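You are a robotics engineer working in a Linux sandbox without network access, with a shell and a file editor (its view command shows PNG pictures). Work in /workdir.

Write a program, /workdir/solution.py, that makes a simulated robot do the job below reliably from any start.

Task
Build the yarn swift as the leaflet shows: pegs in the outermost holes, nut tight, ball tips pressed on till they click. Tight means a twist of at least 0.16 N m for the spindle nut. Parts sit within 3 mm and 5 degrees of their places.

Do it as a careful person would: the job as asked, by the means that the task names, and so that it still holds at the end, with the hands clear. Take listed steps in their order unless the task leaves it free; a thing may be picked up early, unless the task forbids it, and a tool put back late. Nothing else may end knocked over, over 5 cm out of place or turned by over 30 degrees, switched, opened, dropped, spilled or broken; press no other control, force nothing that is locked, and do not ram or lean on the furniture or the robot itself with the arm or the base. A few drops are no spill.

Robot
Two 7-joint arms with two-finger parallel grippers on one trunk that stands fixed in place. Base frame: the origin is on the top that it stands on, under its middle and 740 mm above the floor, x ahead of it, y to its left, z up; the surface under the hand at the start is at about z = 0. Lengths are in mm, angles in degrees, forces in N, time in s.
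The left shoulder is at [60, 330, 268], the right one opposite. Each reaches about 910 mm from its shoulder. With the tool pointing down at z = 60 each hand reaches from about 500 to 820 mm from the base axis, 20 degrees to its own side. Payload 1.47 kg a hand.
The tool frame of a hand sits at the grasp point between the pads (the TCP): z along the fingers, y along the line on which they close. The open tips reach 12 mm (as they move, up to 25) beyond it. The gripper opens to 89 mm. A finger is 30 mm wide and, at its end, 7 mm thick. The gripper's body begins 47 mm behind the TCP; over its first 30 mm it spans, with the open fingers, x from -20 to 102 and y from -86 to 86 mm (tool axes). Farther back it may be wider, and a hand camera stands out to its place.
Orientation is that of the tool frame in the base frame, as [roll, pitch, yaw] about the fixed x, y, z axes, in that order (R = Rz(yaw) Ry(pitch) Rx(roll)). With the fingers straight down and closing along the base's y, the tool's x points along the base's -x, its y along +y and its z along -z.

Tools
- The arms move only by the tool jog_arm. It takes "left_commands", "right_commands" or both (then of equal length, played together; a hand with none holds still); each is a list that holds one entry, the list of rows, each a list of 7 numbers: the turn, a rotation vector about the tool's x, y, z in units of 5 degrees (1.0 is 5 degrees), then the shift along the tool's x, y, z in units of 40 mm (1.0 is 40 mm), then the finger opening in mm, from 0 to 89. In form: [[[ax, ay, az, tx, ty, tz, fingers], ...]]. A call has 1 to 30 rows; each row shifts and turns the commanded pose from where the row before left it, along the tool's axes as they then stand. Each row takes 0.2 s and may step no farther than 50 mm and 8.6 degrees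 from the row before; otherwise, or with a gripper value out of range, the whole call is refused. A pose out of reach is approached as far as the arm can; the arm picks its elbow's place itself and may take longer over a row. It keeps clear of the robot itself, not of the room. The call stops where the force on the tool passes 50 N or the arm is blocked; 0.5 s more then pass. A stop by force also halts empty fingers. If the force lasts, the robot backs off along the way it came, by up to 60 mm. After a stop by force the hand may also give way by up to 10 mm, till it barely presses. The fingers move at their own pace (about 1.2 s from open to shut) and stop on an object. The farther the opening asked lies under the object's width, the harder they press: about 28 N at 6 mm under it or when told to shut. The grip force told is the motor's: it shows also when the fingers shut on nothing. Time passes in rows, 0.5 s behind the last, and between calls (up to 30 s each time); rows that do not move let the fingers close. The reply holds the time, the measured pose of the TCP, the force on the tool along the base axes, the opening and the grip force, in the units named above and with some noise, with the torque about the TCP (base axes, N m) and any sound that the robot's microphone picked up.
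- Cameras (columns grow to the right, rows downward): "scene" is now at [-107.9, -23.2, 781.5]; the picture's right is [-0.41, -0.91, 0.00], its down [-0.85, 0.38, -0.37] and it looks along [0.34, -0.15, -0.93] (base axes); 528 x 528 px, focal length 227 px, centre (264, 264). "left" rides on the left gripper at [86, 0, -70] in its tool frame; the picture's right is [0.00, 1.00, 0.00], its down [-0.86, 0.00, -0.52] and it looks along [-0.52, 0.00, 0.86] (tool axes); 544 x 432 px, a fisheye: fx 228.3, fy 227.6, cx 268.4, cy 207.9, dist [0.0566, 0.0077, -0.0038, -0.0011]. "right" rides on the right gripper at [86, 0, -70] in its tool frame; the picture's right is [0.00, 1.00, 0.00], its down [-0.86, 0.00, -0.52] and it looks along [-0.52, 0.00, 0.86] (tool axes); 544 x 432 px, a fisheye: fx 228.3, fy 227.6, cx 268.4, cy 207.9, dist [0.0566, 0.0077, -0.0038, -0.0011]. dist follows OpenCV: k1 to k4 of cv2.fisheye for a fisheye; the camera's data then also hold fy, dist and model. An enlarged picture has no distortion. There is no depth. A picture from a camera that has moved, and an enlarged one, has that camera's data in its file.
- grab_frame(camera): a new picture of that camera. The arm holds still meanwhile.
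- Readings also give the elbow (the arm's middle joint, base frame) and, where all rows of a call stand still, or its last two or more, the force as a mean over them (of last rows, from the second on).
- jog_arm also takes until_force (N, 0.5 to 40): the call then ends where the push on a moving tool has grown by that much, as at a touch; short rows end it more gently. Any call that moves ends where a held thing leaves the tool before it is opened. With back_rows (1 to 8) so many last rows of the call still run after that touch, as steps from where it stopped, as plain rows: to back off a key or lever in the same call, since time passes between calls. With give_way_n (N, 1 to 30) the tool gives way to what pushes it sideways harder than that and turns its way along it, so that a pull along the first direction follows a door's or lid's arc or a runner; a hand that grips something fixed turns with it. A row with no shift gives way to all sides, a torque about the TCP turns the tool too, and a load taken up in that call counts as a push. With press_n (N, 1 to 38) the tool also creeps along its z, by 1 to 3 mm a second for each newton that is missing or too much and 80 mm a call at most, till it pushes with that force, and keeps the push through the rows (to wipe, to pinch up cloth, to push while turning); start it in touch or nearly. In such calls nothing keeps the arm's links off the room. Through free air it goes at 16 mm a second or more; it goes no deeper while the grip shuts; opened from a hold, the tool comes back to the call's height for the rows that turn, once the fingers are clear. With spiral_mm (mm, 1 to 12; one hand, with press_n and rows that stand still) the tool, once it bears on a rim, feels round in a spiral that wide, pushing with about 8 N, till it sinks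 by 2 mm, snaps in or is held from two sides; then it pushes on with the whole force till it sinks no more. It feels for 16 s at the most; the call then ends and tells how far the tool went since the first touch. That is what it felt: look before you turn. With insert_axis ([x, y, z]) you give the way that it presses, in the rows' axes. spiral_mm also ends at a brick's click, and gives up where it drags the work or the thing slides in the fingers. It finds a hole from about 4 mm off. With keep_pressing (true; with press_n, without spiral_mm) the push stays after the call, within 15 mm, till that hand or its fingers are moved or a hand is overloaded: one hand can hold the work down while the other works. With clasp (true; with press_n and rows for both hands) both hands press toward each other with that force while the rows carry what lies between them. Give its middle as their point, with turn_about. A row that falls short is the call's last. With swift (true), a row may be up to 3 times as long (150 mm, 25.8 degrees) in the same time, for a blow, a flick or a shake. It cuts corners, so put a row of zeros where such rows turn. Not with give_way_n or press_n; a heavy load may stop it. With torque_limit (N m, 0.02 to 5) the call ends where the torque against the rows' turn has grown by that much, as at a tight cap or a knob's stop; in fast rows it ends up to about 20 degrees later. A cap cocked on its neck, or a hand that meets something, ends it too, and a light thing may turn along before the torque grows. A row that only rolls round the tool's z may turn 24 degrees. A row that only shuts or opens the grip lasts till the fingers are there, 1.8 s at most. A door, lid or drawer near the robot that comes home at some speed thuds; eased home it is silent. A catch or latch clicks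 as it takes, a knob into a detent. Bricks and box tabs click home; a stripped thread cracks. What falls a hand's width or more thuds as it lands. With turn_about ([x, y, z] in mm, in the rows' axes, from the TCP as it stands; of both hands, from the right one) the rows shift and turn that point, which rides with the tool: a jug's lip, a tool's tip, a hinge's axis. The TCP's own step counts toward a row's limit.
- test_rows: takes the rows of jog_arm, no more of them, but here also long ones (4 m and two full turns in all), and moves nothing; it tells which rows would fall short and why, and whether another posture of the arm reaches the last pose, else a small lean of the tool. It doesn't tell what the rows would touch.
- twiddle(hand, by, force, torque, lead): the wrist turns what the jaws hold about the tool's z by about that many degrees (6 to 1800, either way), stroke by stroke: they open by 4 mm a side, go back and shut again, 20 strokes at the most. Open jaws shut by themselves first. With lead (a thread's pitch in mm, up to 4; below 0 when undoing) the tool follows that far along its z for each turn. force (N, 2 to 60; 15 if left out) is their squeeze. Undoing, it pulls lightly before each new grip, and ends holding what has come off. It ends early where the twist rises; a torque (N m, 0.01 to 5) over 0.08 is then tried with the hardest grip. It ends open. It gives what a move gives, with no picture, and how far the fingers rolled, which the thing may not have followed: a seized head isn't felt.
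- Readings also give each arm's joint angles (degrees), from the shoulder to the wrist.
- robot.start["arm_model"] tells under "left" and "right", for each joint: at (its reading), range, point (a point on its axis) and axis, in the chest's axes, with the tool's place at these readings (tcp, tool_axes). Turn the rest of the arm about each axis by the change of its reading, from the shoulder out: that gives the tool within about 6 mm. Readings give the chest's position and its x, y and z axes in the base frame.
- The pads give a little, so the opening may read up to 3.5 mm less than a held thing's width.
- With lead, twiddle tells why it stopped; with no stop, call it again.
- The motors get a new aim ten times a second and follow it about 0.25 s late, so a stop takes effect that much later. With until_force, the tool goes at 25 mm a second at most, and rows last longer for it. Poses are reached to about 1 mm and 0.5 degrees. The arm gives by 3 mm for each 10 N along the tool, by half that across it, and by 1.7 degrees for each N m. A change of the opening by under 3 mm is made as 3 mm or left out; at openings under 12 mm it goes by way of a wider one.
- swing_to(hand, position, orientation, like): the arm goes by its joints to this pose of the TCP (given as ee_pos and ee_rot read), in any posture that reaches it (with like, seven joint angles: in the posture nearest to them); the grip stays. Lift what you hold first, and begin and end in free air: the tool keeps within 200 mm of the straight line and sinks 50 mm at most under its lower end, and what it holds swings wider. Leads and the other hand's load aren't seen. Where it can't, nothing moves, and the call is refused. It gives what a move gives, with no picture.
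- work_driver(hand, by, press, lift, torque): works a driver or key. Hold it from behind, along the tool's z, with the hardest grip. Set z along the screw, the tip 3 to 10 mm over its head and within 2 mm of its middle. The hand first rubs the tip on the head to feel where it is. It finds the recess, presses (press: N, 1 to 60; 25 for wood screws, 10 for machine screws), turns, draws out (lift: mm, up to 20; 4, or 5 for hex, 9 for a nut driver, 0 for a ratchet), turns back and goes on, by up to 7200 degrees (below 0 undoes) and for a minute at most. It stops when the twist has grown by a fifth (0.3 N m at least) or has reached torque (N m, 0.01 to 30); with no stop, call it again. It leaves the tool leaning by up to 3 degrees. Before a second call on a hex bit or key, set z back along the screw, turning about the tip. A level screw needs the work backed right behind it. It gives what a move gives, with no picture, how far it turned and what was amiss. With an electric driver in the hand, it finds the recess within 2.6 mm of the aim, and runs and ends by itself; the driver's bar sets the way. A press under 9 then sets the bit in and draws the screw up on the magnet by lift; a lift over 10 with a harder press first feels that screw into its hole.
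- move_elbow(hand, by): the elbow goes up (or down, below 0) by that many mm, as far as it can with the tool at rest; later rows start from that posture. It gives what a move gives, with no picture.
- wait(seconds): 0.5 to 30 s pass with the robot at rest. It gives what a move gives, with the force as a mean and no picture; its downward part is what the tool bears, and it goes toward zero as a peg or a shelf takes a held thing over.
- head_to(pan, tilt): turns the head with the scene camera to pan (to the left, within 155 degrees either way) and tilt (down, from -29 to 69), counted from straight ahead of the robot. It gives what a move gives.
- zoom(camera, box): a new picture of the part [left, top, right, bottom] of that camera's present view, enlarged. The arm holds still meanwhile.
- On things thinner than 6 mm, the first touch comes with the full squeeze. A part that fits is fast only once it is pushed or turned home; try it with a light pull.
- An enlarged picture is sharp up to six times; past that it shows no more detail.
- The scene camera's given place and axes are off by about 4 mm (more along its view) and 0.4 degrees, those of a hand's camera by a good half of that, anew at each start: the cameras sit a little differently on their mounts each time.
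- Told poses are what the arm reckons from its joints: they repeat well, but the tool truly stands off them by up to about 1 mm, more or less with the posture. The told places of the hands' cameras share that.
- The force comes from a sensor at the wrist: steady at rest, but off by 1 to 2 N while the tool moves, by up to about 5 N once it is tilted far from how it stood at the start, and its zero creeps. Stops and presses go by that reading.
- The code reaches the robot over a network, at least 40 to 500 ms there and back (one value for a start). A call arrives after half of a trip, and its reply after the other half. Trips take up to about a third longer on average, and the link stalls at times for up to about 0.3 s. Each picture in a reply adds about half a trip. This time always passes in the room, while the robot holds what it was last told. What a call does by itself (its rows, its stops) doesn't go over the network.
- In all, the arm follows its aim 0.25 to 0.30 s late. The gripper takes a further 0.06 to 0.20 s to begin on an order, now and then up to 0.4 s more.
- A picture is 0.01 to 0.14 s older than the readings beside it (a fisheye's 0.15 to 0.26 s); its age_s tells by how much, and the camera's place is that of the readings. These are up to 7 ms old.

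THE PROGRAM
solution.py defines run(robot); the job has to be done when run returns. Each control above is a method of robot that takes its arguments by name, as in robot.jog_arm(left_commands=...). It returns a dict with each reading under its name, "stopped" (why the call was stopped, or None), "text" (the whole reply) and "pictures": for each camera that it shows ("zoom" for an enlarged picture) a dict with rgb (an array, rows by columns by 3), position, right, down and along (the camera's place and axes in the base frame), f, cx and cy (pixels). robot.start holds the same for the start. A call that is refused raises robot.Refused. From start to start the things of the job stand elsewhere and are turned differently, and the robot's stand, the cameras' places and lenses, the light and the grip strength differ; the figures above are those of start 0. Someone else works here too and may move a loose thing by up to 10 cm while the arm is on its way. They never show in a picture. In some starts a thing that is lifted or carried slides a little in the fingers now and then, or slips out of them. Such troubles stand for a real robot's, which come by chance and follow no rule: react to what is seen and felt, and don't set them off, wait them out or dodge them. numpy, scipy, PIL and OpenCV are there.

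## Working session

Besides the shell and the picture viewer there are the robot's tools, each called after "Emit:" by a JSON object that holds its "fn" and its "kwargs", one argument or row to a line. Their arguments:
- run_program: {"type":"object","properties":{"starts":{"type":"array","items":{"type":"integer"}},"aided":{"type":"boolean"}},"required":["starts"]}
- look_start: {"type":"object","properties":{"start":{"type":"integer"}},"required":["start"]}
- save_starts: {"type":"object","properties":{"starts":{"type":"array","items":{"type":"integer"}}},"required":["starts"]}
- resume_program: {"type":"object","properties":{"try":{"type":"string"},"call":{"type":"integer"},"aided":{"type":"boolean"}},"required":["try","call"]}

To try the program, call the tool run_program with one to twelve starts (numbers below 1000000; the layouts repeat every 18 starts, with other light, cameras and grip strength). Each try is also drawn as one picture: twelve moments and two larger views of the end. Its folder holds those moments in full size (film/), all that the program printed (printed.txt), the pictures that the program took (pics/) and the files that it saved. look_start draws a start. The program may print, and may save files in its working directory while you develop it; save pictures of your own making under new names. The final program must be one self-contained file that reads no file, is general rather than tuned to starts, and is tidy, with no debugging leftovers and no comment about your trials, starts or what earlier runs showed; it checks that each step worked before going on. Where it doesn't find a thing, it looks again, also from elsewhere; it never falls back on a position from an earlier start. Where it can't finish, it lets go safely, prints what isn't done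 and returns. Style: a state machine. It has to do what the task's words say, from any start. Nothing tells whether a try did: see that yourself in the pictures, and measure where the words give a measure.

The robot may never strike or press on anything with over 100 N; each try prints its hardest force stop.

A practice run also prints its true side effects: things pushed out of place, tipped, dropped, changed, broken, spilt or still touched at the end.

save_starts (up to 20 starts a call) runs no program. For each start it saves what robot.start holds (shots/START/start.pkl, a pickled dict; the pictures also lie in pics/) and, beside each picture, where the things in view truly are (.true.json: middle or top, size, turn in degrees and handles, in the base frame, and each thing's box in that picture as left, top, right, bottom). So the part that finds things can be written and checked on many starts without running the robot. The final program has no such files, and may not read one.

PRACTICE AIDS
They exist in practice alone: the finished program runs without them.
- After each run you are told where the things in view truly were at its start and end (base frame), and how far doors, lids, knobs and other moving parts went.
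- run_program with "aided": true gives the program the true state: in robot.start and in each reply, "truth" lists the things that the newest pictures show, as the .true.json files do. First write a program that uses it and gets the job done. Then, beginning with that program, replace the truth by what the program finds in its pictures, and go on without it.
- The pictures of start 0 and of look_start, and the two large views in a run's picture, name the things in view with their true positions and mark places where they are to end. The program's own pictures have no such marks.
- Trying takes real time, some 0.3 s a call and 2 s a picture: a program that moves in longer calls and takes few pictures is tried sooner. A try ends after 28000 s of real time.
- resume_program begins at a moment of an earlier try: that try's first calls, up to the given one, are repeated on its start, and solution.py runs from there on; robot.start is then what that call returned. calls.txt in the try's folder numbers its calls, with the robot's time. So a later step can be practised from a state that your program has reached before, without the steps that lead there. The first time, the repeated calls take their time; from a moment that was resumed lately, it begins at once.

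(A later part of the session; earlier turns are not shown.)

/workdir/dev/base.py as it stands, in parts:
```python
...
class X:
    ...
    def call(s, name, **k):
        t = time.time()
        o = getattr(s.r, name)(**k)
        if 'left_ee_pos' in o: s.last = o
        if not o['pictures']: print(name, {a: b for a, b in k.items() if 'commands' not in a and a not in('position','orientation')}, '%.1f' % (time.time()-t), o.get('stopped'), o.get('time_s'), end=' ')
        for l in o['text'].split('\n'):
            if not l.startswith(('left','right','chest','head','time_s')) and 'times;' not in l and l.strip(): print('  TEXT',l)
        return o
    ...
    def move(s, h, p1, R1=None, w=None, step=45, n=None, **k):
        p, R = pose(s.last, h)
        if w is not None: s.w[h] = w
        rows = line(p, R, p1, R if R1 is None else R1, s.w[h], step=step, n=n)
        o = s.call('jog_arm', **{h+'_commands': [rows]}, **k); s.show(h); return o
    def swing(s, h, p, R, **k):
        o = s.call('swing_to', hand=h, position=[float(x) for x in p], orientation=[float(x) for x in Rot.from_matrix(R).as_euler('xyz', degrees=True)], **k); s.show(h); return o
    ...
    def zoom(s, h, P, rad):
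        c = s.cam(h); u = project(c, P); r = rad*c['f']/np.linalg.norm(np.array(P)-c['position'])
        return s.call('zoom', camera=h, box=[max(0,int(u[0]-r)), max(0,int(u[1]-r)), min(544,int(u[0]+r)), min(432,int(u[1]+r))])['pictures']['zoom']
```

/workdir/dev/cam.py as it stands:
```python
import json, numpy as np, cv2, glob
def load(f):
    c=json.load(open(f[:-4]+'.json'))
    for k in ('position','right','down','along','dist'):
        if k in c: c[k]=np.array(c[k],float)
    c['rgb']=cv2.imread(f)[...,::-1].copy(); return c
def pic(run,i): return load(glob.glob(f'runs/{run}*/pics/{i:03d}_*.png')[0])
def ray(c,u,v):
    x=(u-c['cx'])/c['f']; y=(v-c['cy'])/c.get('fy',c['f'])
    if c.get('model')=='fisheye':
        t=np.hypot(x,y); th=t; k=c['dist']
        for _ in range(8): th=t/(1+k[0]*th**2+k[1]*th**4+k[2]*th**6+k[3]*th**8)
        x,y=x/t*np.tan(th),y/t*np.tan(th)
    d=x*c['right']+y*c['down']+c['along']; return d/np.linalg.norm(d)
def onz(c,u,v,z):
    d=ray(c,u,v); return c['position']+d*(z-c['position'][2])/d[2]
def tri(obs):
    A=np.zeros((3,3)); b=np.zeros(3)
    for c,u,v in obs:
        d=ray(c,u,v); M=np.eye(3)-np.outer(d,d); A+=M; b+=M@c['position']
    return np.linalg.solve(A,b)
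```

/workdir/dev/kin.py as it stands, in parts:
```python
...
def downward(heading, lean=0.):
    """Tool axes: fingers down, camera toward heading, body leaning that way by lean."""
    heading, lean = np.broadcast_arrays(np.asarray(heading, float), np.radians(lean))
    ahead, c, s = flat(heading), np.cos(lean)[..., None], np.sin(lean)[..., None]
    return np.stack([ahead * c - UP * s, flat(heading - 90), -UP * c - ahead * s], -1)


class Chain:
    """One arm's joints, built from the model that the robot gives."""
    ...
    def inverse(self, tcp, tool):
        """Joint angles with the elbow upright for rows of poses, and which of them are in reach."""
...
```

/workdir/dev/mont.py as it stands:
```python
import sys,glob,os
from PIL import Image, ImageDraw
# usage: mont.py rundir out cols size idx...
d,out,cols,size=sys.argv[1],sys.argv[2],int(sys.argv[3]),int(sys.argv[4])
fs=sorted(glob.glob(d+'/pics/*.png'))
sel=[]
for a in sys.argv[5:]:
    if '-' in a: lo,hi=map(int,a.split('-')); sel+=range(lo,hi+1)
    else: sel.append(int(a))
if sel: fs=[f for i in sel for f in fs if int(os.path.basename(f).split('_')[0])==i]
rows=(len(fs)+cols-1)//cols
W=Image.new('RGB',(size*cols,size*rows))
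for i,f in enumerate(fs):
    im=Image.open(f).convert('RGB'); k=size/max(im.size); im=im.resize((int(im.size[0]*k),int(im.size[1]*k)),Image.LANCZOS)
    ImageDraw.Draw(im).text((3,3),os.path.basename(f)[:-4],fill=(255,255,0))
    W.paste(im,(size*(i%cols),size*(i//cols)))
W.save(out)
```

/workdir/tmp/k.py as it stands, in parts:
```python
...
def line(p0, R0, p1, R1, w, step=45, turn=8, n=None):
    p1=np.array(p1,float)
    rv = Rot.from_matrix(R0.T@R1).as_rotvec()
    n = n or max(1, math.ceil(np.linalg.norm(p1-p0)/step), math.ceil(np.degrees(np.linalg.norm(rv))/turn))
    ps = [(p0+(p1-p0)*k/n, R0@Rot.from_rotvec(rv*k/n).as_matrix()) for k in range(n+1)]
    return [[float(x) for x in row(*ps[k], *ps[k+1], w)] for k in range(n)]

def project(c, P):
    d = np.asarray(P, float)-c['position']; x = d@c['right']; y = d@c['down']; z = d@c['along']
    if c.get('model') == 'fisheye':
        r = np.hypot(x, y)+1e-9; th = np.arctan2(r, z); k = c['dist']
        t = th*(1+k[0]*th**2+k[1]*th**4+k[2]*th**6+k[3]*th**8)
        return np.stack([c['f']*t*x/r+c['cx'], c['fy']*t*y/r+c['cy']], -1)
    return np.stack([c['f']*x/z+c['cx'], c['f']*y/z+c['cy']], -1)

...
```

View /workdir/tmp/a.png

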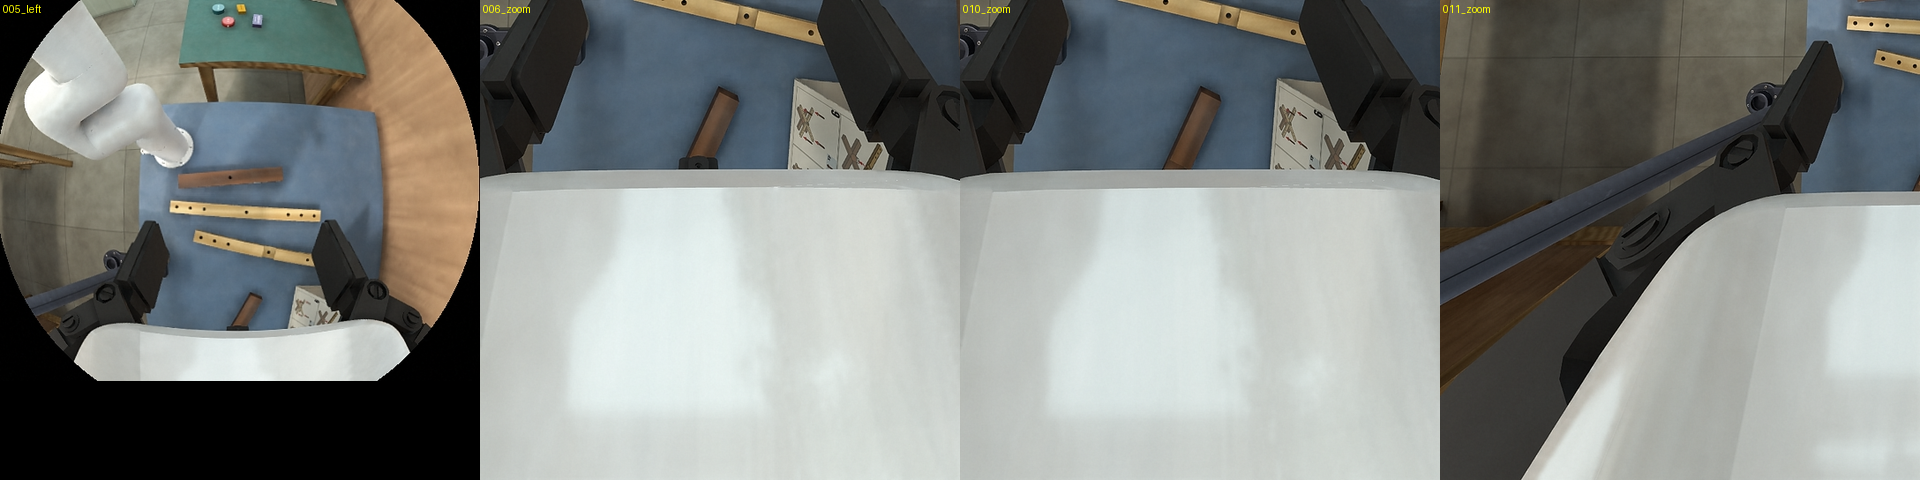

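```bash
cd /workdir; cat dev/base.py dev/kin.py > solution.py; cat >> solution.py <<'E'
def run(robot):
    x=X(robot)
    ch={h:Chain(robot.start['arm_model'][h],np.array(robot.start['chest position'])) for h in ('left','right')}
    def go(h,p,hd,lean=0):
        R=downward(hd,lean); q,ok=ch[h].inverse(np.array(p,float),R)
        x.swing(h,p,R,like=[round(float(v),1) for v in q[0]])
    go('left',(310,330,430),0)
    h='right'
    go(h,(250,-130,200),0)
    go('left',(250,200,260),90,55)
    x.zoom('left',(260,-130,310),170)
    x.move(h,(250,-130,200),downward(0),w=14,n=7)
    go(h,(250,-130,200),90)
    x.zoom('left',(260,-130,310),170)
    x.zoom('left',(0,0,150),220)
    x.call('grab_frame',camera='left')
E
cat > tmp/col.py <<'E'
import sys; sys.path.insert(0,'dev'); sys.path.insert(0,'tmp')
from cam import *
from k import project
from scipy import ndimage as ni
import matplotlib
E
python3 -c "import matplotlib" 
```

```text
Traceback (most recent call last):
  File "<string>", line 1, in <module>
    import matplotlib
ModuleNotFoundError: No module named 'matplotlib'
```

Emit:
{"fn": "run_program", "kwargs": {
  "starts": [12]
}}

```text
start 12: the program ran to its end; ended at 15 s after 9 calls; force stops 0; side effects: none; picture: runs/012_start12/film.png
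truly, at the start (base frame, mm): 
truly, at the end (base frame, mm):
```

```bash
cd /workdir; python3 dev/mont.py runs/012_start12 tmp/a.png 4 480 1-130
```

```text
(no output)
```

View /workdir/tmp/a.png

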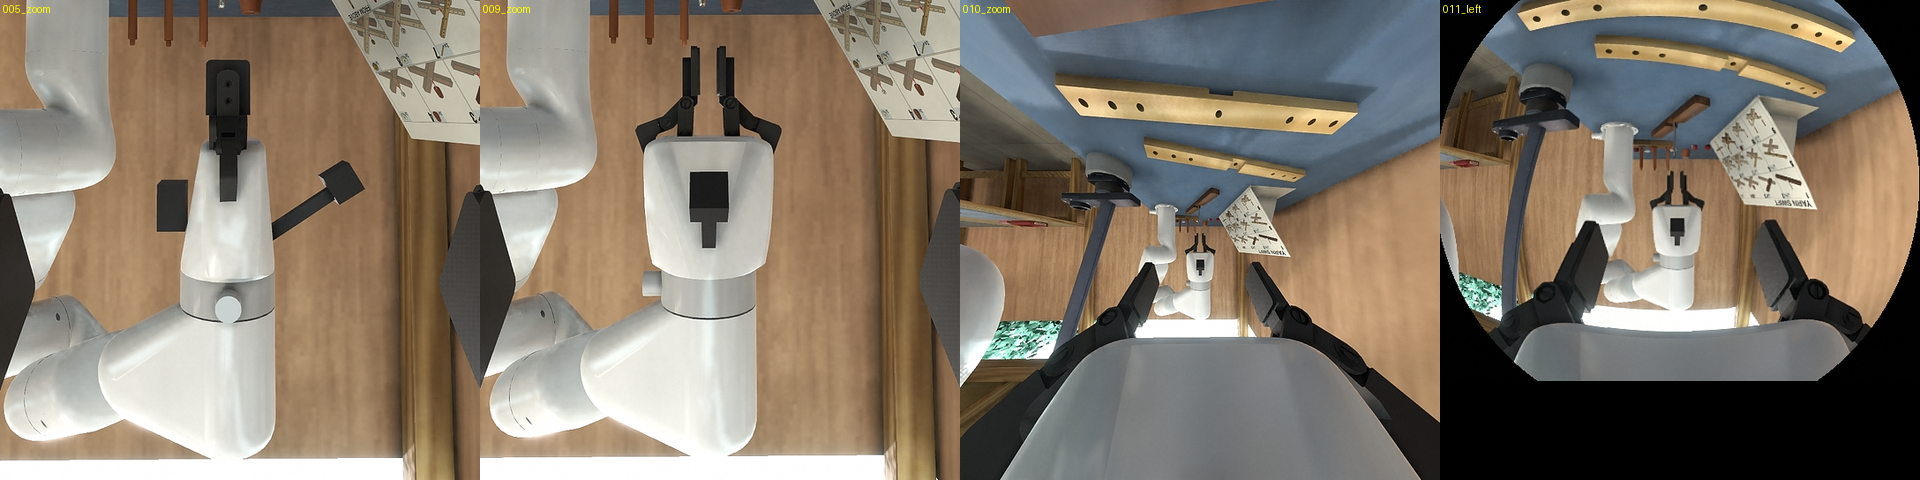

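```bash
cd /workdir; cat > tmp/col.py <<'E'
import sys; sys.path.insert(0,'dev'); sys.path.insert(0,'tmp')
from cam import *
from k import project
from scipy import ndimage as ni
s=2.
X,Y=np.meshgrid(np.arange(-40,600,s),np.arange(-1000,950,s),indexing='ij'); P=np.stack([X,Y,0*X+12],-1)
W=np.full((700,1400,3),255,np.uint8)
def pt(a,b): return int(100+a*200),int(500-b*200)
def pt2(a,b): return int(800+a*200),int(350-b*150)
for st in range(18):
    fs=sorted(glob.glob(glob.glob(f'runs/0[01][09]_start{st}')[0]+'/pics/*zoom.png'))[:3]
    out=[]
    for f in fs:
        c=load(f); u=project(c,P).astype('f4')
        im=cv2.remap(cv2.GaussianBlur(c['rgb'],(0,0),.7),u[...,0],u[...,1],cv2.INTER_LINEAR).astype('f4')
        L=np.log(im+6); rb=L[...,0]-L[...,2]; rg=L[...,0]-L[...,1]
        blue=(rb<-.08)&(im.sum(-1)>30); t=np.median(L[blue],0); out.append(np.exp(t).round())
        N=L-t; rb=N[...,0]-N[...,2]
        m=ni.binary_opening((rb>.25)&(im.sum(-1)>0),iterations=1); lab,n=ni.label(m)
        for i,sl in enumerate(ni.find_objects(lab)):
            mm=lab[sl]==i+1; A=mm.sum()*s*s
            r=cv2.minAreaRect(np.argwhere(mm).astype('f4')); a,b=sorted(np.array(r[1])*s)
            me=ni.binary_erosion(mm,iterations=2)
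            if me.sum()<5: continue
            col=np.median(N[sl][me],0)
            if b<45 and a>20: k=(0,0,255)
            elif 38<a<60 and b<75: k=(0,128,255)
            elif 420<b<480 and a<60: k=(0,200,200)
            elif 280<b<335 and a<65: k=(0,60,120)
            elif 190<b<330 and a<150: k=(0,160,0)
            else: k=(200,200,200)
            cv2.circle(W,pt(col[0]-col[1],col[1]-col[2]),2,k,-1); cv2.circle(W,pt2(col[0]-col[1],col[1]),2,k,-1)
    print(st,*out)
for a in np.arange(0,2.6,.5):
    cv2.line(W,pt(a,-.5),pt(a,2.2),(220,220,220)); cv2.putText(W,str(a),pt(a,-.6),0,.4,(0,0,0)); cv2.line(W,pt2(a,-2),pt2(a,2),(220,220,220));cv2.putText(W,str(a),pt2(a,-2.1),0,.4,(0,0,0))
for b in np.arange(-.5,2.1,.5):
    cv2.line(W,pt(0,b),pt(2.5,b),(220,220,220)); cv2.putText(W,str(b),pt(-.2,b),0,.4,(0,0,0))
for b in np.arange(-2,2.1,.5):
    cv2.line(W,pt2(0,b),pt2(2.5,b),(220,220,220)); cv2.putText(W,str(b),pt2(-.2,b),0,.4,(0,0,0))
cv2.imwrite('tmp/a.png',W)
E
python3 tmp/col.py
```

```text
0 [111. 125. 128.] [105. 116. 118.] [ 91. 104. 108.]
1 [113. 132. 145.] [74. 82. 87.] [ 87. 103. 113.]
2 [ 96. 111. 126.] [106. 125. 139.] [ 92. 109. 125.]
3 [ 89. 108. 118.] [78. 91. 98.] [65. 79. 87.]
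4 [81. 92. 98.] [ 90. 113. 121.] [ 82.  97. 106.]
5 [ 84. 102. 113.] [ 89.  95. 101.] [ 76.  92. 103.]
6 [ 83.  95. 103.] [103. 122. 136.] [ 79.  92. 102.]
7 [ 93. 109. 118.] [104. 127. 135.] [ 88. 105. 116.]
8 [ 99. 114. 124.] [ 89. 106. 117.] [ 88. 102. 110.]
9 [70. 84. 93.] [ 79.  94. 104.] [54. 64. 71.]
10 [ 90. 104. 112.] [ 92. 103. 108.] [ 83.  97. 105.]
11 [101. 116. 123.] [ 97. 108. 113.] [ 90. 104. 111.]
12 [105. 120. 137.] [114. 137. 155.] [ 89. 104. 121.]
13 [106. 119. 132.] [75. 85. 93.] [ 86.  97. 108.]
14 [ 95. 112. 131.] [ 78.  89. 103.] [ 90. 105. 123.]
15 [ 90. 104. 111.] [ 98. 118. 127.] [ 81.  96. 104.]
16 [110. 123. 129.] [101. 116. 123.] [ 94. 108. 114.]
17 [115. 139. 155.] [ 88. 102. 108.] [ 98. 119. 133.]
```

View /workdir/tmp/a.png

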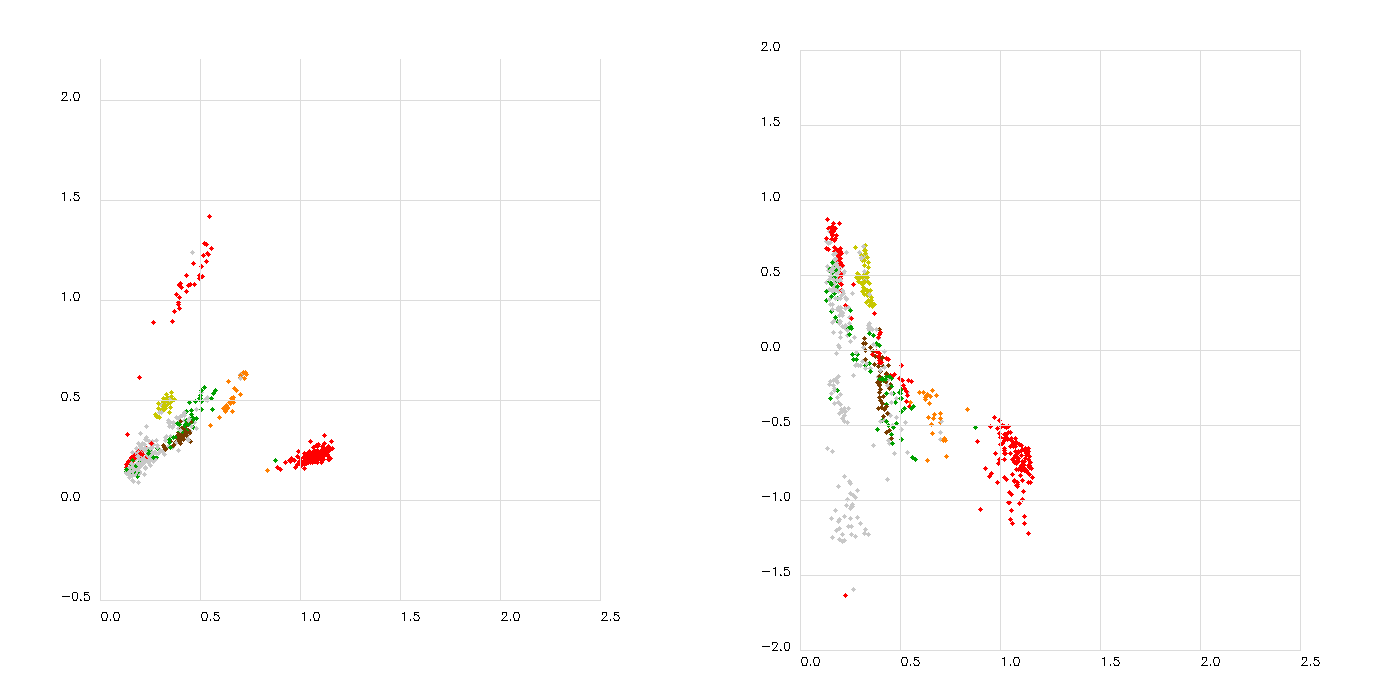

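```bash
cd /workdir; mkdir -p src; cat > src/00_head.py <<'E'
"""Builds the yarn swift as its leaflet shows.

Lengths are in mm, angles in degrees, forces in N. A pose is a 4 x 4 matrix. A part's own frame
lies in the middle of its underside (a peg's under its collar), z up and x along a bar.
"""
import math
from collections import namedtuple

import cv2
import numpy as np
from scipy.optimize import least_squares
from scipy.spatial.transform import Rotation as Rot


# ---------------------------------------------------------------- geometry

UP = np.array([0., 0., 1.])


def norm(v):
    return np.linalg.norm(v, axis=-1)


def unit(v):
    return v / np.maximum(norm(v), 1e-9)[..., None]


def wrap(deg, period=360.):
    return (deg + period / 2) % period - period / 2


def flat(deg):
    """Level unit vector(s) at a heading."""
    a = np.radians(deg)
    return np.stack([np.cos(a), np.sin(a), np.zeros_like(a)], -1)


def heading_of(v):
    return np.degrees(np.arctan2(v[..., 1], v[..., 0]))


def frame(place=(0, 0, 0), axes=np.eye(3)):
    place, axes = np.asarray(place, float), np.asarray(axes, float)
    pose = np.zeros(np.broadcast_shapes(place.shape[:-1], axes.shape[:-2]) + (4, 4))
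    pose[..., :3, :3], pose[..., :3, 3], pose[..., 3, 3] = axes, place, 1
    return pose


def upright(place, yaw=0.):
    ahead = flat(np.asarray(yaw, float))
    return frame(place, np.stack([ahead, np.cross(UP, ahead), UP + 0 * ahead], -1))


def downward(place, heading, lean=0.):
    """Tool pose: fingers down, the camera toward heading, the wrist leaning that way by lean."""
    heading, lean = np.broadcast_arrays(np.asarray(heading, float), np.radians(lean))
    ahead, c, s = flat(heading), np.cos(lean)[..., None], np.sin(lean)[..., None]
    return frame(place, np.stack([ahead * c - UP * s, flat(heading - 90), -UP * c - ahead * s], -1))


def nudge(six):
    """Pose from a shift and a rotation vector."""
    return frame(six[:3], Rot.from_rotvec(six[3:], degrees=True).as_matrix())


def shifted(pose, by):
    return frame(pose[..., :3, 3] + by, pose[..., :3, :3])


def raised(pose, by):
    return shifted(pose, UP * by)


def carry(pose, points):
    return np.asarray(points, float) @ pose[:3, :3].T + pose[:3, 3]


def place_of(pose):
    return pose[..., :3, 3]


def yaw_of(pose):
    return heading_of(pose[..., :3, 0])


def tilt_of(pose):
    return math.degrees(math.acos(np.clip(pose[2, 2], -1, 1)))


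def turn_between(a, b):
    return Rot.from_matrix(a[:3, :3].T @ b[:3, :3]).as_rotvec(degrees=True)


def between(a, b, share):
    turn = Rot.from_rotvec(turn_between(a, b) * share, degrees=True).as_matrix()
    return frame(place_of(a) + (place_of(b) - place_of(a)) * share, a[:3, :3] @ turn)


inv = np.linalg.inv
E
cat > src/20_vision.py <<'E'


# ---------------------------------------------------------------- pictures

# Colours as log(R/G), log(G/B) and log(G) against the table's: (middle, spread).
COLOURS = {
    'table': ((0, 0, -.1), (.09, .09, .7)),
    'white': ((.17, .2, .7), (.08, .09, .3)),
    'paper': ((.2, .27, .45), (.08, .1, .35)),
    'pine': ((.32, .48, .5), (.09, .14, .3)),
    'walnut': ((.42, .32, -.3), (.12, .11, .45)),
    'oak': ((.4, .52, -.15), (.1, .13, .4)),
    'cherry': ((.68, .52, -.4), (.13, .18, .5)),
    'red': ((1.08, .24, -.7), (.22, .14, .6)),
    'brass': ((.45, 1.15, -.1), (.17, .35, .6)),
}
TO_TONES = np.array([[1, 0, 0], [-1, 1, 1], [0, -1, 0]], np.float32)


def sample(image, pixels):
    """The image at pixel places of any shape; NaN outside of it."""
    spots = pixels.reshape(-1, pixels.shape[-2], 2).astype(np.float32)
    found = cv2.remap(image, spots, None, cv2.INTER_LINEAR, borderValue=(np.nan,) * 4)
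    return found.reshape(pixels.shape[:-1] + image.shape[2:])


class Picture:
    """A pinhole picture, its camera's told pose and the correction of that pose."""

    def __init__(self, data, mount=np.eye(4)):
        axes = np.stack([data['right'], data['down'], data['along']], 1)
        self.told = frame(data['position'], Rot.from_matrix(axes).as_matrix())
        self.pose = self.told @ mount
        self.focal, self.centre = data['f'], np.array([data['cx'], data['cy']]) - .5
        self.rgb = np.asarray(data['rgb'], np.float32)

    def project(self, points):
        local = (points - place_of(self.pose)) @ self.pose[:3, :3]
        return self.focal * local[..., :2] / np.maximum(local[..., 2:], 1e-3) + self.centre

    def scale(self, point):
        """Pixels per mm at a point."""
        return self.focal / ((point - place_of(self.pose)) @ self.pose[:3, 2])

    def tones(self, blur):
        return np.log(cv2.GaussianBlur(self.rgb, (0, 0), blur) + 6) @ TO_TONES

    def table_tone(self):
        """The tone of the blue table top, which serves as the white balance."""
        tones = self.tones(2)[::4, ::4].reshape(-1, 3)
        warmth = tones[:, 0] + tones[:, 1]
        return np.median(tones[warmth < np.percentile(warmth, 8) + .13], 0)

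    def slopes(self, blur):
        """Structure tensor (xx, xy, yy) of the colour, with light and shade counting less."""
        image = np.log(cv2.GaussianBlur(self.rgb, (0, 0), blur) + 20) @ TO_TONES
        image *= np.float32([1, 1, .4]) * blur
        dy, dx = np.gradient(image, axis=(0, 1))
        return np.stack([(dx * dx).sum(2), (dx * dy).sum(2), (dy * dy).sum(2)], 2)


def likeness(tones, *colours):
    """How much each tone looks like one of the colours, from 0 to 1."""
    miss = np.min([np.sum(((tones - COLOURS[c][0]) / COLOURS[c][1]) ** 2, -1) for c in colours], 0)
    return np.nan_to_num(1 / (1 + (miss / 5) ** 3)).astype(np.float32)


# ---------------------------------------------------------------- finding things from afar

# Seen from above at a height: a rectangle, or a disc (no width), of some colours on the table.
Patch = namedtuple('Patch', 'colours height length width')
PATCHES = {
    'foot': Patch(('walnut',), 18, 300, 40),
    'arm': Patch(('pine',), 15, 440, 34),
    'rack': Patch(('oak', 'cherry'), 20, 232, 50),
    'leaflet': Patch(('paper',), 0, 420, 10),
    'spacer': Patch(('cherry',), 20, 40, 0),
    'washer': Patch(('white',), 6, 32, 0),
    'nut': Patch(('brass',), 8, 26, 0),
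    'ball': Patch(('red',), 12, 26, 0),
}
CELL = 2.5
Sighting = namedtuple('Sighting', 'score pose')


def patch_points(kind):
    """Sample points inside a thing's patch and around it."""
    _, _, length, width = PATCHES[kind]
    if not width:
        rim = flat(np.arange(0, 360, 22.5))[:, :2]
        return (np.vstack([rim * length * .27, rim * length * .38]),
                np.vstack([rim * (length * .62 + 4), rim * (length * .62 + 8)]))
    along = np.linspace(4 - length / 2, length / 2 - 4, 16)
    ends = [(s * (length / 2 + gap), 0) for s in (1, -1) for gap in (6, 9, 12, 16)]
    if kind == 'leaflet':
        return np.array([(x, 5) for x in along]), np.array([(x, -9) for x in along] + ends)
    inside = [(x, s * (width / 2 - 5)) for x in along for s in (1, -1)]
    return np.array(inside), np.array([(x, s * (width / 2 + 9)) for x in along for s in (1, -1)] + ends)


def sight(picture, kind, count):
    """The best places of a kind of thing in a picture from high up."""
    colours, height, length, width = PATCHES[kind]
    eye = place_of(picture.pose)
    corner = np.array([-300., eye[1] - 700])
    cells = np.stack(np.meshgrid(np.arange(450), np.arange(560), indexing='ij'), -1)
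    ground = np.dstack([corner + CELL * cells, np.full(cells.shape[:2], height)])
    tones = sample(picture.tones(.8), picture.project(ground)) - picture.table_tone()
    own = likeness(tones, *colours)
    around = likeness(tones, 'table', *(('cherry',) if kind == 'rack' else ()))
    inside, outside = patch_points(kind)

    def rate(spots, yaws):
        turns = upright((0, 0, 0), yaws)[:, :2, :2] / CELL
        means = [np.nan_to_num(sample(image, (spots[:, None] + points @ turns.transpose(0, 2, 1))[..., ::-1])).mean(1)
                 for image, points in ((own, inside), (around, outside))]
        return means[0] * means[1]

    step = 2 if width else 1
    seeds = np.argwhere(cv2.blur(own, (5, 5))[::step, ::step] > .25)[:30000] * step
    if not len(seeds):
        return []
    yaws = [0] if not width else np.arange(-140, -39, 3) if kind == 'leaflet' else np.arange(0, 180, 3)
    scores = np.array([rate(seeds, np.full(len(seeds), yaw)) for yaw in yaws])
    best, found = scores.max(0), []
    fine = np.stack(np.meshgrid(*[np.linspace(-3, 3, 13)] * 2, np.linspace(-3, 3, 13) if width else [0]), -1)
    while len(found) < count and best.max() > .15:
        i = best.argmax()
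        trials = fine.reshape(-1, 3) + [*seeds[i], yaws[scores[:, i].argmax()]]
        rates = rate(trials[:, :2], trials[:, 2])
        x, y, yaw = trials[rates >= rates.max() * .97].mean(0)
        pose = upright([*(corner + CELL * np.array([x, y])), 0], yaw)
        found.append(Sighting(float(rates.max()), pose))
        local = abs((seeds - [x, y]) * CELL @ pose[:2, :2])
        best[(local[:, 0] < length * .7) & (local[:, 1] < (width or length) * .7)] = 0
    return found


# ---------------------------------------------------------------- measuring from near by

def outline(solids, pose, eye):
    """Points on the edges that an eye sees of a body, and their directions, in its own frame."""
    eye = carry(inv(pose), eye)
    points, tangents = (np.vstack(v) for v in zip(*(e for s in solids for e in s.edges(eye))))
    rays = points[:, None] + unit(eye - points)[:, None] * np.geomspace(1.2, 110, 22)[:, None]
    seen = ~np.any([s.holds(rays).any(1) for s in solids], 0)
    return points[seen], tangents[seen]


def edge_strength(slopes, pixels, normals):
    xx, xy, yy = np.moveaxis(sample(slopes, pixels), -1, 0)
    u, v = normals[..., 0], normals[..., 1]
    across = np.maximum(xx * u * u + 2 * xy * u * v + yy * v * v, 0)
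    return np.sqrt(across) - np.sqrt(np.maximum(xx + yy - across, 0))


class Trace:
    """A body's outline in one picture, and the picture's edges next to it."""
    MARGIN = 6

    def __init__(self, picture, solids, pose):
        self.picture = picture
        points, tangents = outline(solids, pose, place_of(picture.pose))
        pixels = picture.project(carry(pose, points))
        inside = np.all((pixels > self.MARGIN) & (pixels < len(picture.rgb) - self.MARGIN), 1)
        self.points, self.pixels = points[inside], pixels[inside]
        ahead = picture.project(carry(pose, self.points + .1 * tangents[inside])) - self.pixels
        self.normals = unit(ahead[:, ::-1] * [1, -1])
        self.scale = picture.scale(carry(pose, self.points))

    def snap(self, slopes, span):
        """Takes for each point the strongest edge within span mm across the outline."""
        offsets = np.linspace(-span, span, 33)
        steps = self.normals[:, None] * (self.scale[:, None] * offsets)[..., None]
        strength = np.nan_to_num(edge_strength(slopes, self.pixels[:, None] + steps, self.normals[:, None]))
        peaks = np.zeros_like(strength)
        middle = strength[:, 1:-1]
        peaks[:, 1:-1] = middle * ((middle >= strength[:, 2:]) & (middle >= strength[:, :-2]))
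        rows, best = np.arange(len(peaks)), (peaks * (1 - .6 * (offsets / span) ** 2)).argmax(1)
        self.edges = self.pixels + steps[rows, best]
        self.weights = np.clip(peaks[rows, best] / .02 - .2, 0, 1)

    def misses(self, pose):
        pixels = self.picture.project(carry(pose, self.points))
        return np.sum((pixels - self.edges) * self.normals, 1) / self.scale


Fit = namedtuple('Fit', 'pose support traces')


def fit(pictures, solids, guess, spread, search):
    """Lays a body's outline on the edges in the pictures.

    spread tells how far the pose may be off, as shift and turn in the guess's own axes. The
    shifts up to search (by axis) are tried out first. support is the share of the outline found.
    """
    spread, six = np.array(spread, float), np.zeros(6)
    free = spread > 0
    traces = [Trace(p, solids, guess) for p in pictures]
    if min(len(t.points) for t in traces) < 12:
        return Fit(guess, 0., traces)
    step = max(.5, max(search) / 20)
    grid = np.stack(np.meshgrid(*[np.arange(-(s // step), s // step + 1) * step for s in search]), -1).reshape(-1, 3)
    score = 0
    for t in traces:
        few = slice(None, None, 1 + len(t.points) // 250)
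        pixels = t.picture.project(carry(guess, t.points[few] + grid[:, None]))
        blur = max(1.2, .8 * step * np.median(t.scale))
        strength = np.nan_to_num(edge_strength(t.picture.slopes(blur), pixels, t.normals[few]))
        score = score + (strength / (abs(strength) + .04)).mean(1)
    six[:3] = grid[np.argmax(score)]
    slopes = [p.slopes(1.5) for p in pictures]

    def pose_at(values):
        six[free] = values
        return guess @ nudge(six)

    def residuals(values):
        pose = pose_at(values)
        return np.concatenate([t.weights * t.misses(pose) for t in traces] + [.25 * values / spread[free]])

    pose = guess @ nudge(six)
    for span in (2.5, 1.6, 1., .7):
        traces = [Trace(p, solids, pose) for p in pictures]
        if min(len(t.points) for t in traces) < 12:
            return Fit(guess, 0., traces)
        for t, s in zip(traces, slopes):
            t.snap(s, span)
        pose = pose_at(least_squares(residuals, six[free], loss='cauchy', f_scale=span / 4, max_nfev=12).x)
    support = min(np.mean(t.weights * (abs(t.misses(pose)) < .5)) for t in traces)
    return Fit(pose, float(support), traces)
E
cat > src/10_parts.py <<'E'


# ---------------------------------------------------------------- shapes of the parts

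def ring(centre, radius):
    rim = flat(np.linspace(0, 360, int(np.clip(5 * radius, 24, 64)), endpoint=False))
    return np.asarray(centre, float) + radius * rim, np.cross(UP, rim)


def stretch(a, b, spacing=3.):
    a, b = np.asarray(a, float), np.asarray(b, float)
    count = max(2, int(norm(b - a) / spacing))
    shares = (np.arange(count)[:, None] + .5) / count
    return a + shares * (b - a), np.tile(unit(b - a), (count, 1))


class Drum(namedtuple('Drum', 'z0 r0 z1 r1 rims', defaults=('both',))):
    """A round solid about z; rims names the ends that show as edges."""

    def edges(self, eye):
        found = [ring((0, 0, z), r) for z, r, end in ((self.z0, self.r0, 'bottom'), (self.z1, self.r1, 'top'))
                 if self.rims in ('both', end)]
        grazing = (self.r0 + (self.r1 - self.r0) * (eye[2] - self.z0) / (self.z1 - self.z0)) / max(norm(eye[:2]), 1e-6)
        if abs(grazing) < .9 and self.z1 - self.z0 > 4:
            for side in flat(heading_of(eye) + np.array([1, -1]) * math.degrees(math.acos(grazing))):
                found.append(stretch(side * self.r0 + UP * self.z0, side * self.r1 + UP * self.z1, 2.))
        return found

    def holds(self, p):
        radius = np.interp(p[..., 2], (self.z0, self.z1), (self.r0, self.r1))
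        return (p[..., 2] > self.z0) & (p[..., 2] < self.z1) & (norm(p[..., :2]) < radius - .05)


class Globe(namedtuple('Globe', 'z radius')):
    """A ball, cut off at z = 0."""

    def edges(self, eye):
        view = eye - UP * self.z
        near = self.radius / norm(view)
        across = unit(np.cross(view, [.01, 1, 0]))
        axes = np.stack([across, np.cross(unit(view), across), unit(view)])
        points, tangents = ring((0, 0, self.radius * near), self.radius * math.sqrt(1 - near ** 2))
        points = points @ axes + UP * self.z
        return [(points[points[:, 2] > 0], (tangents @ axes)[points[:, 2] > 0])]

    def holds(self, p):
        return np.zeros(p.shape[:-1], bool)


class Block(namedtuple('Block', 'x0 x1 width z0 z1')):
    """A stretch of a bar."""

    def edges(self, eye):
        half = self.width / 2
        found = [stretch((self.x0, y, z), (self.x1, y, z)) for y in (-half, half) for z in (self.z0, self.z1)]
        return found + [stretch((x, -half, self.z1), (x, half, self.z1), 1.5) for x in (self.x0, self.x1)]

    def holds(self, p):
        return ((p[..., 0] > self.x0) & (p[..., 0] < self.x1) & (abs(p[..., 1]) < self.width / 2)
                & (p[..., 2] > self.z0) & (p[..., 2] < self.z1))


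class Bore(namedtuple('Bore', 'x z radius')):
    """The mouth of a hole."""

    def edges(self, eye):
        return [ring((self.x, 0, self.z), self.radius)]

    def holds(self, p):
        return np.zeros(p.shape[:-1], bool)
E
cat > dev/lib.py <<'E'
import glob, json, sys, time, pickle, os
for _f in sorted(glob.glob('/workdir/src/*.py')): exec(compile(open(_f).read(), _f, 'exec'))
np.set_printoptions(precision=2, suppress=True, linewidth=160)
def load(f):
    c=json.load(open(f[:-4]+'.json'))
    for k in ('position','right','down','along','dist'):
        if k in c: c[k]=np.array(c[k],float)
    c['rgb']=cv2.imread(f)[...,::-1].copy(); return c
def pic(run,i,mount=np.eye(4)): return Picture(load(glob.glob(f'/workdir/runs/{run}*/pics/{i:03d}_*.png')[0]),mount)
def draw(p,solids,pose,text=''):
    im=p.rgb.astype(np.uint8)[...,::-1].copy(); t=Trace(p,solids,pose)
    for u in t.pixels: cv2.circle(im,tuple(int(v*16) for v in u),22,(0,255,0),-1,cv2.LINE_AA,4)
    cv2.putText(im,text,(4,22),0,.7,(0,255,255),2); return im
def sheet(ims,cols,size,out='/workdir/tmp/a.png'):
    ims=[cv2.resize(i,(size,size*i.shape[0]//i.shape[1]),interpolation=cv2.INTER_AREA) for i in ims]
    ims+=[0*ims[0]]*(-len(ims)%cols)
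    cv2.imwrite(out,np.vstack([np.hstack(ims[i:i+cols]) for i in range(0,len(ims),cols)]))
E
cat > tmp/det.py <<'E'
exec(open('dev/lib.py').read())
N=dict(foot=2,arm=2,rack=1,leaflet=1,spacer=1,washer=2,nut=1,ball=4)
out={}
for st in range(18):
    t=time.time()
    fs=sorted(glob.glob(glob.glob(f'runs/0[01][09]_start{st}')[0]+'/pics/*zoom.png'))[:3]
    ps=[Picture(load(f)) for f in fs]; s=f'{st}:'; out[st]={}
    for k,n in N.items():
        al=sorted([f for p in ps for f in sight(p,k,n+1)],key=lambda f:-f.score); keep=[]
        for f in al:
            if all(np.any(abs(carry(inv(g.pose),place_of(f.pose))[:2])>.7*np.array([PATCHES[k].length,PATCHES[k].width or PATCHES[k].length])) for g in keep): keep.append(f)
        s+=f' {k[:2]} '+' '.join('%d'%(100*f.score) for f in keep[:n])+('|%d'%(100*keep[n].score) if len(keep)>n else '')
        out[st][k]=[f.pose for f in keep[:n]]
    print(s,'%.1f'%(time.time()-t))
pickle.dump(out,open('tmp/layouts.pkl','wb'))
E
python3 tmp/det.py
```

```text
0: fo 95 94|56 ar 98 93|27 ra 80|69 le 99|44 sp 92|42 wa 99 99|65 nu 98|38 ba 97 93 93 87|16 9.5
1: fo 98 94|56 ar 98 98|44 ra 90|67 le 99|52 sp 99|42 wa 99 99|80 nu 96|38 ba 99 95 92 90|19 8.8
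2: fo 99 99|54 ar 99 99|28 ra 93|77 le 93|63 sp 99|52 wa 99 99|60 nu 97|39 ba 99 99 99 90 8.5
3: fo 92 91|57 ar 99 98|39 ra 90|68 le 99|45 sp 96|40 wa 99 99|63 nu 96|41 ba 98 97 96 92|20 9.0
4: fo 99 98|58 ar 99 95|32 ra 67|61 le 99|43 sp 99|51 wa 99 99|68 nu 98|41 ba 98 96 92 76|15 8.8
5: fo 98 98|53 ar 99 91|36 ra 93|70 le 99|46 sp 80|45 wa 99 99|73 nu 96|37 ba 99 97 95 83|19 9.3
6: fo 99 98|57 ar 99 98|31 ra 86|63 le 82|74 sp 99|47 wa 99 99|75 nu 99|39 ba 97 97 92 87 8.6
7: fo 99 97|57 ar 99 93|28 ra 90|83 le 99|44 sp 99|38 wa 99 99|67 nu 99|38 ba 97 97 96 96|16 8.8
8: fo 98 97|54 ar 99 98|38 ra 90|66 le 99|46 sp 99|44 wa 99 99|72 nu 99|40 ba 98 95 88 83|17 9.1
9: fo 99 96|47 ar 99 98|37 ra 92|74 le 99|44 sp 96|46 wa 99 99|67 nu 96|42 ba 97 96 94 91|21 9.3
10: fo 99 96|52 ar 98 95|30 ra 91|78 le 99|44 sp 99|50 wa 99 99|67 nu 96|42 ba 98 98 96 94 8.9
11: fo 96 95|54 ar 98 96|40 ra 91|65 le 99|46 sp 98|39 wa 99 99|73 nu 97|37 ba 98 95 94 89|18 9.2
12: fo 99 97|59 ar 98 97|27 ra 87|75 le 99|44 sp 99|51 wa 99 99|69 nu 92|40 ba 99 98 93 91|17 9.9
13: fo 99 98|55 ar 98 96|33 ra 89|73 le 99|48 sp 99|43 wa 99 99|78 nu 93|37 ba 98 98 91 85|15 12.9
14: fo 94 93|53 ar 99 90|49 ra 93|68 le 99|46 sp 99|43 wa 99 99|89 nu 97|43 ba 99 99 95 91|21 15.0
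15: fo 99 97|56 ar 99 98|27 ra 92|77 le 99|44 sp 99|57 wa 99 99|61 nu 94|42 ba 99 98 98 85|17 15.0
16: fo 93 92|60 ar 98 91|28 ra 89|66 le 99|43 sp 87|45 wa 99 99|63 nu 87|38 ba 94 92 91 89 17.2
17: fo 99 95|57 ar 98 90|44 ra 93|69 le 99|45 sp 99|47 wa 99 99|67 nu 94|41 ba 97 95 93 93|17 18.1
```

```bash
cd /workdir; cat > tmp/dims.py <<'E'
exec(open('dev/lib.py').read())
from scipy.optimize import minimize
def washer(r=16,h=6,rh=4.5): return [Drum(0,r,h-.7,r),Drum(h-.7,r,h,r-.7,'top'),Bore(0,h,rh+1),Bore(0,h-1,rh)]
def spacer(rb=22,rt=17.5,h=38,rh=4.5): return [Drum(0,rb,h-1.5,rt),Drum(h-1.5,rt,h,rt-1.5,'top'),Bore(0,h,rh+1),Bore(0,h-1,rh)]
def ball(r=13.5,z=11): return [Globe(z,r)]
def peg(rc=14,hc=4,rs=7,hs=88,rt=4.1,ht=98,rf=3.1): return [Drum(0,rc,hc,rc),Drum(hc,rs,hs,rs),Drum(hs,rt,ht-2,rt,'none'),Drum(ht-2,rt,ht,rf,'top')]
def spin(r=4.3,h=116,rf=3.1): return [Drum(h-20,r,h-1.5,r,'top'),Drum(h-1.5,r,h,rf,'top')]
items=[(washer,[13,18,23],(276.5,-200,0)),(spacer,[14,19,24],(356.6,-214,0)),(ball,[15,20,25],(263,-127,0)),(peg,[27,28,32],(353,8,22)),(spin,[64,68],(250.4,233.6,0))]
mount=np.zeros(6); dims=[np.array(f.__defaults__,float) for f,_,_ in items]; pos=[np.array(p,float) for *_,p in items]
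for it in range(4):
    T=[]
    for (f,ids,_),d,p in zip(items,dims,pos):
        for i in ids:
            P=pic('008',i,nudge(mount)); r=fit([P],f(*d),frame(p),[5,5,0,0,0,0],(7,7,0) if it==0 else (2,2,0)); T.append((P,r,f,d))
    # joint refinement: fixed edge points, distance to dense outline
    from scipy.spatial import cKDTree
    def unpack(v):
        m=v[:6]; k=6; D=[];Q=[]
        for d,p in zip(dims,pos):
            D.append(v[k:k+len(d)]); k+=len(d); Q.append(np.array([v[k],v[k+1],p[2]])); k+=2
        return m,D,Q
    v0=np.concatenate([mount]+[np.r_[d,p[:2]] for d,p in zip(dims,pos)])
    def res(v):
        m,D,Q=unpack(v); out=[]; k=0
        for (f,ids,_),d,p in zip(items,D,Q):
            for i in ids:
                P,r,_,_=T[k]; k+=1; t=r.traces[0]; P.pose=P.told@nudge(m)
                pts,tg=outline(f(*d),frame(p),place_of(P.pose)); u=P.project(pts+p); n=unit((P.project(pts+p+.1*tg)-u)[:,::-1]*[1,-1])
                off=(P.project(p[None]+t.points)-t.pixels)
                _,j=cKDTree(u).query(t.pixels+off)
                out.append(t.weights*np.sum((u[j]-t.edges)*n[j],1)/t.scale)
        return np.concatenate(out+[m[:3]/10,m[3:]*2,(v-v0)*.1])
    s=least_squares(res,v0,loss='soft_l1' if it<2 else 'cauchy',f_scale=.2,diff_step=None,max_nfev=15,x_scale=1.)
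    mount,dims,pos=unpack(s.x); print(mount,*dims,*pos,sep='\n') if it==3 else print(mount)
ims=[]
for (f,ids,_),d,p in zip(items,dims,pos):
    for i in ids:
        P=pic('008',i,nudge(mount)); r=fit([P],f(*d),frame(p),[5,5,0,0,0,0],(2,2,0)); print(i,place_of(r.pose)-p,round(r.support,2)); ims.append(draw(P,f(*d),r.pose))
sheet(ims,5,380)
E
python3 tmp/dims.py
```

```text
Traceback (most recent call last):
  File "/workdir/tmp/dims.py", line 33, in <module>
    s=least_squares(res,v0,loss='soft_l1' if it<2 else 'cauchy',f_scale=.2,diff_step=None,max_nfev=15,x_scale=1.)
  File "/workdir/tmp/dims.py", line 31, in res
    out.append(t.weights*np.sum((u[j]-t.edges)*n[j],1)/t.scale)
                                 ~^^^
IndexError: index 0 is out of bounds for axis 0 with size 0
```

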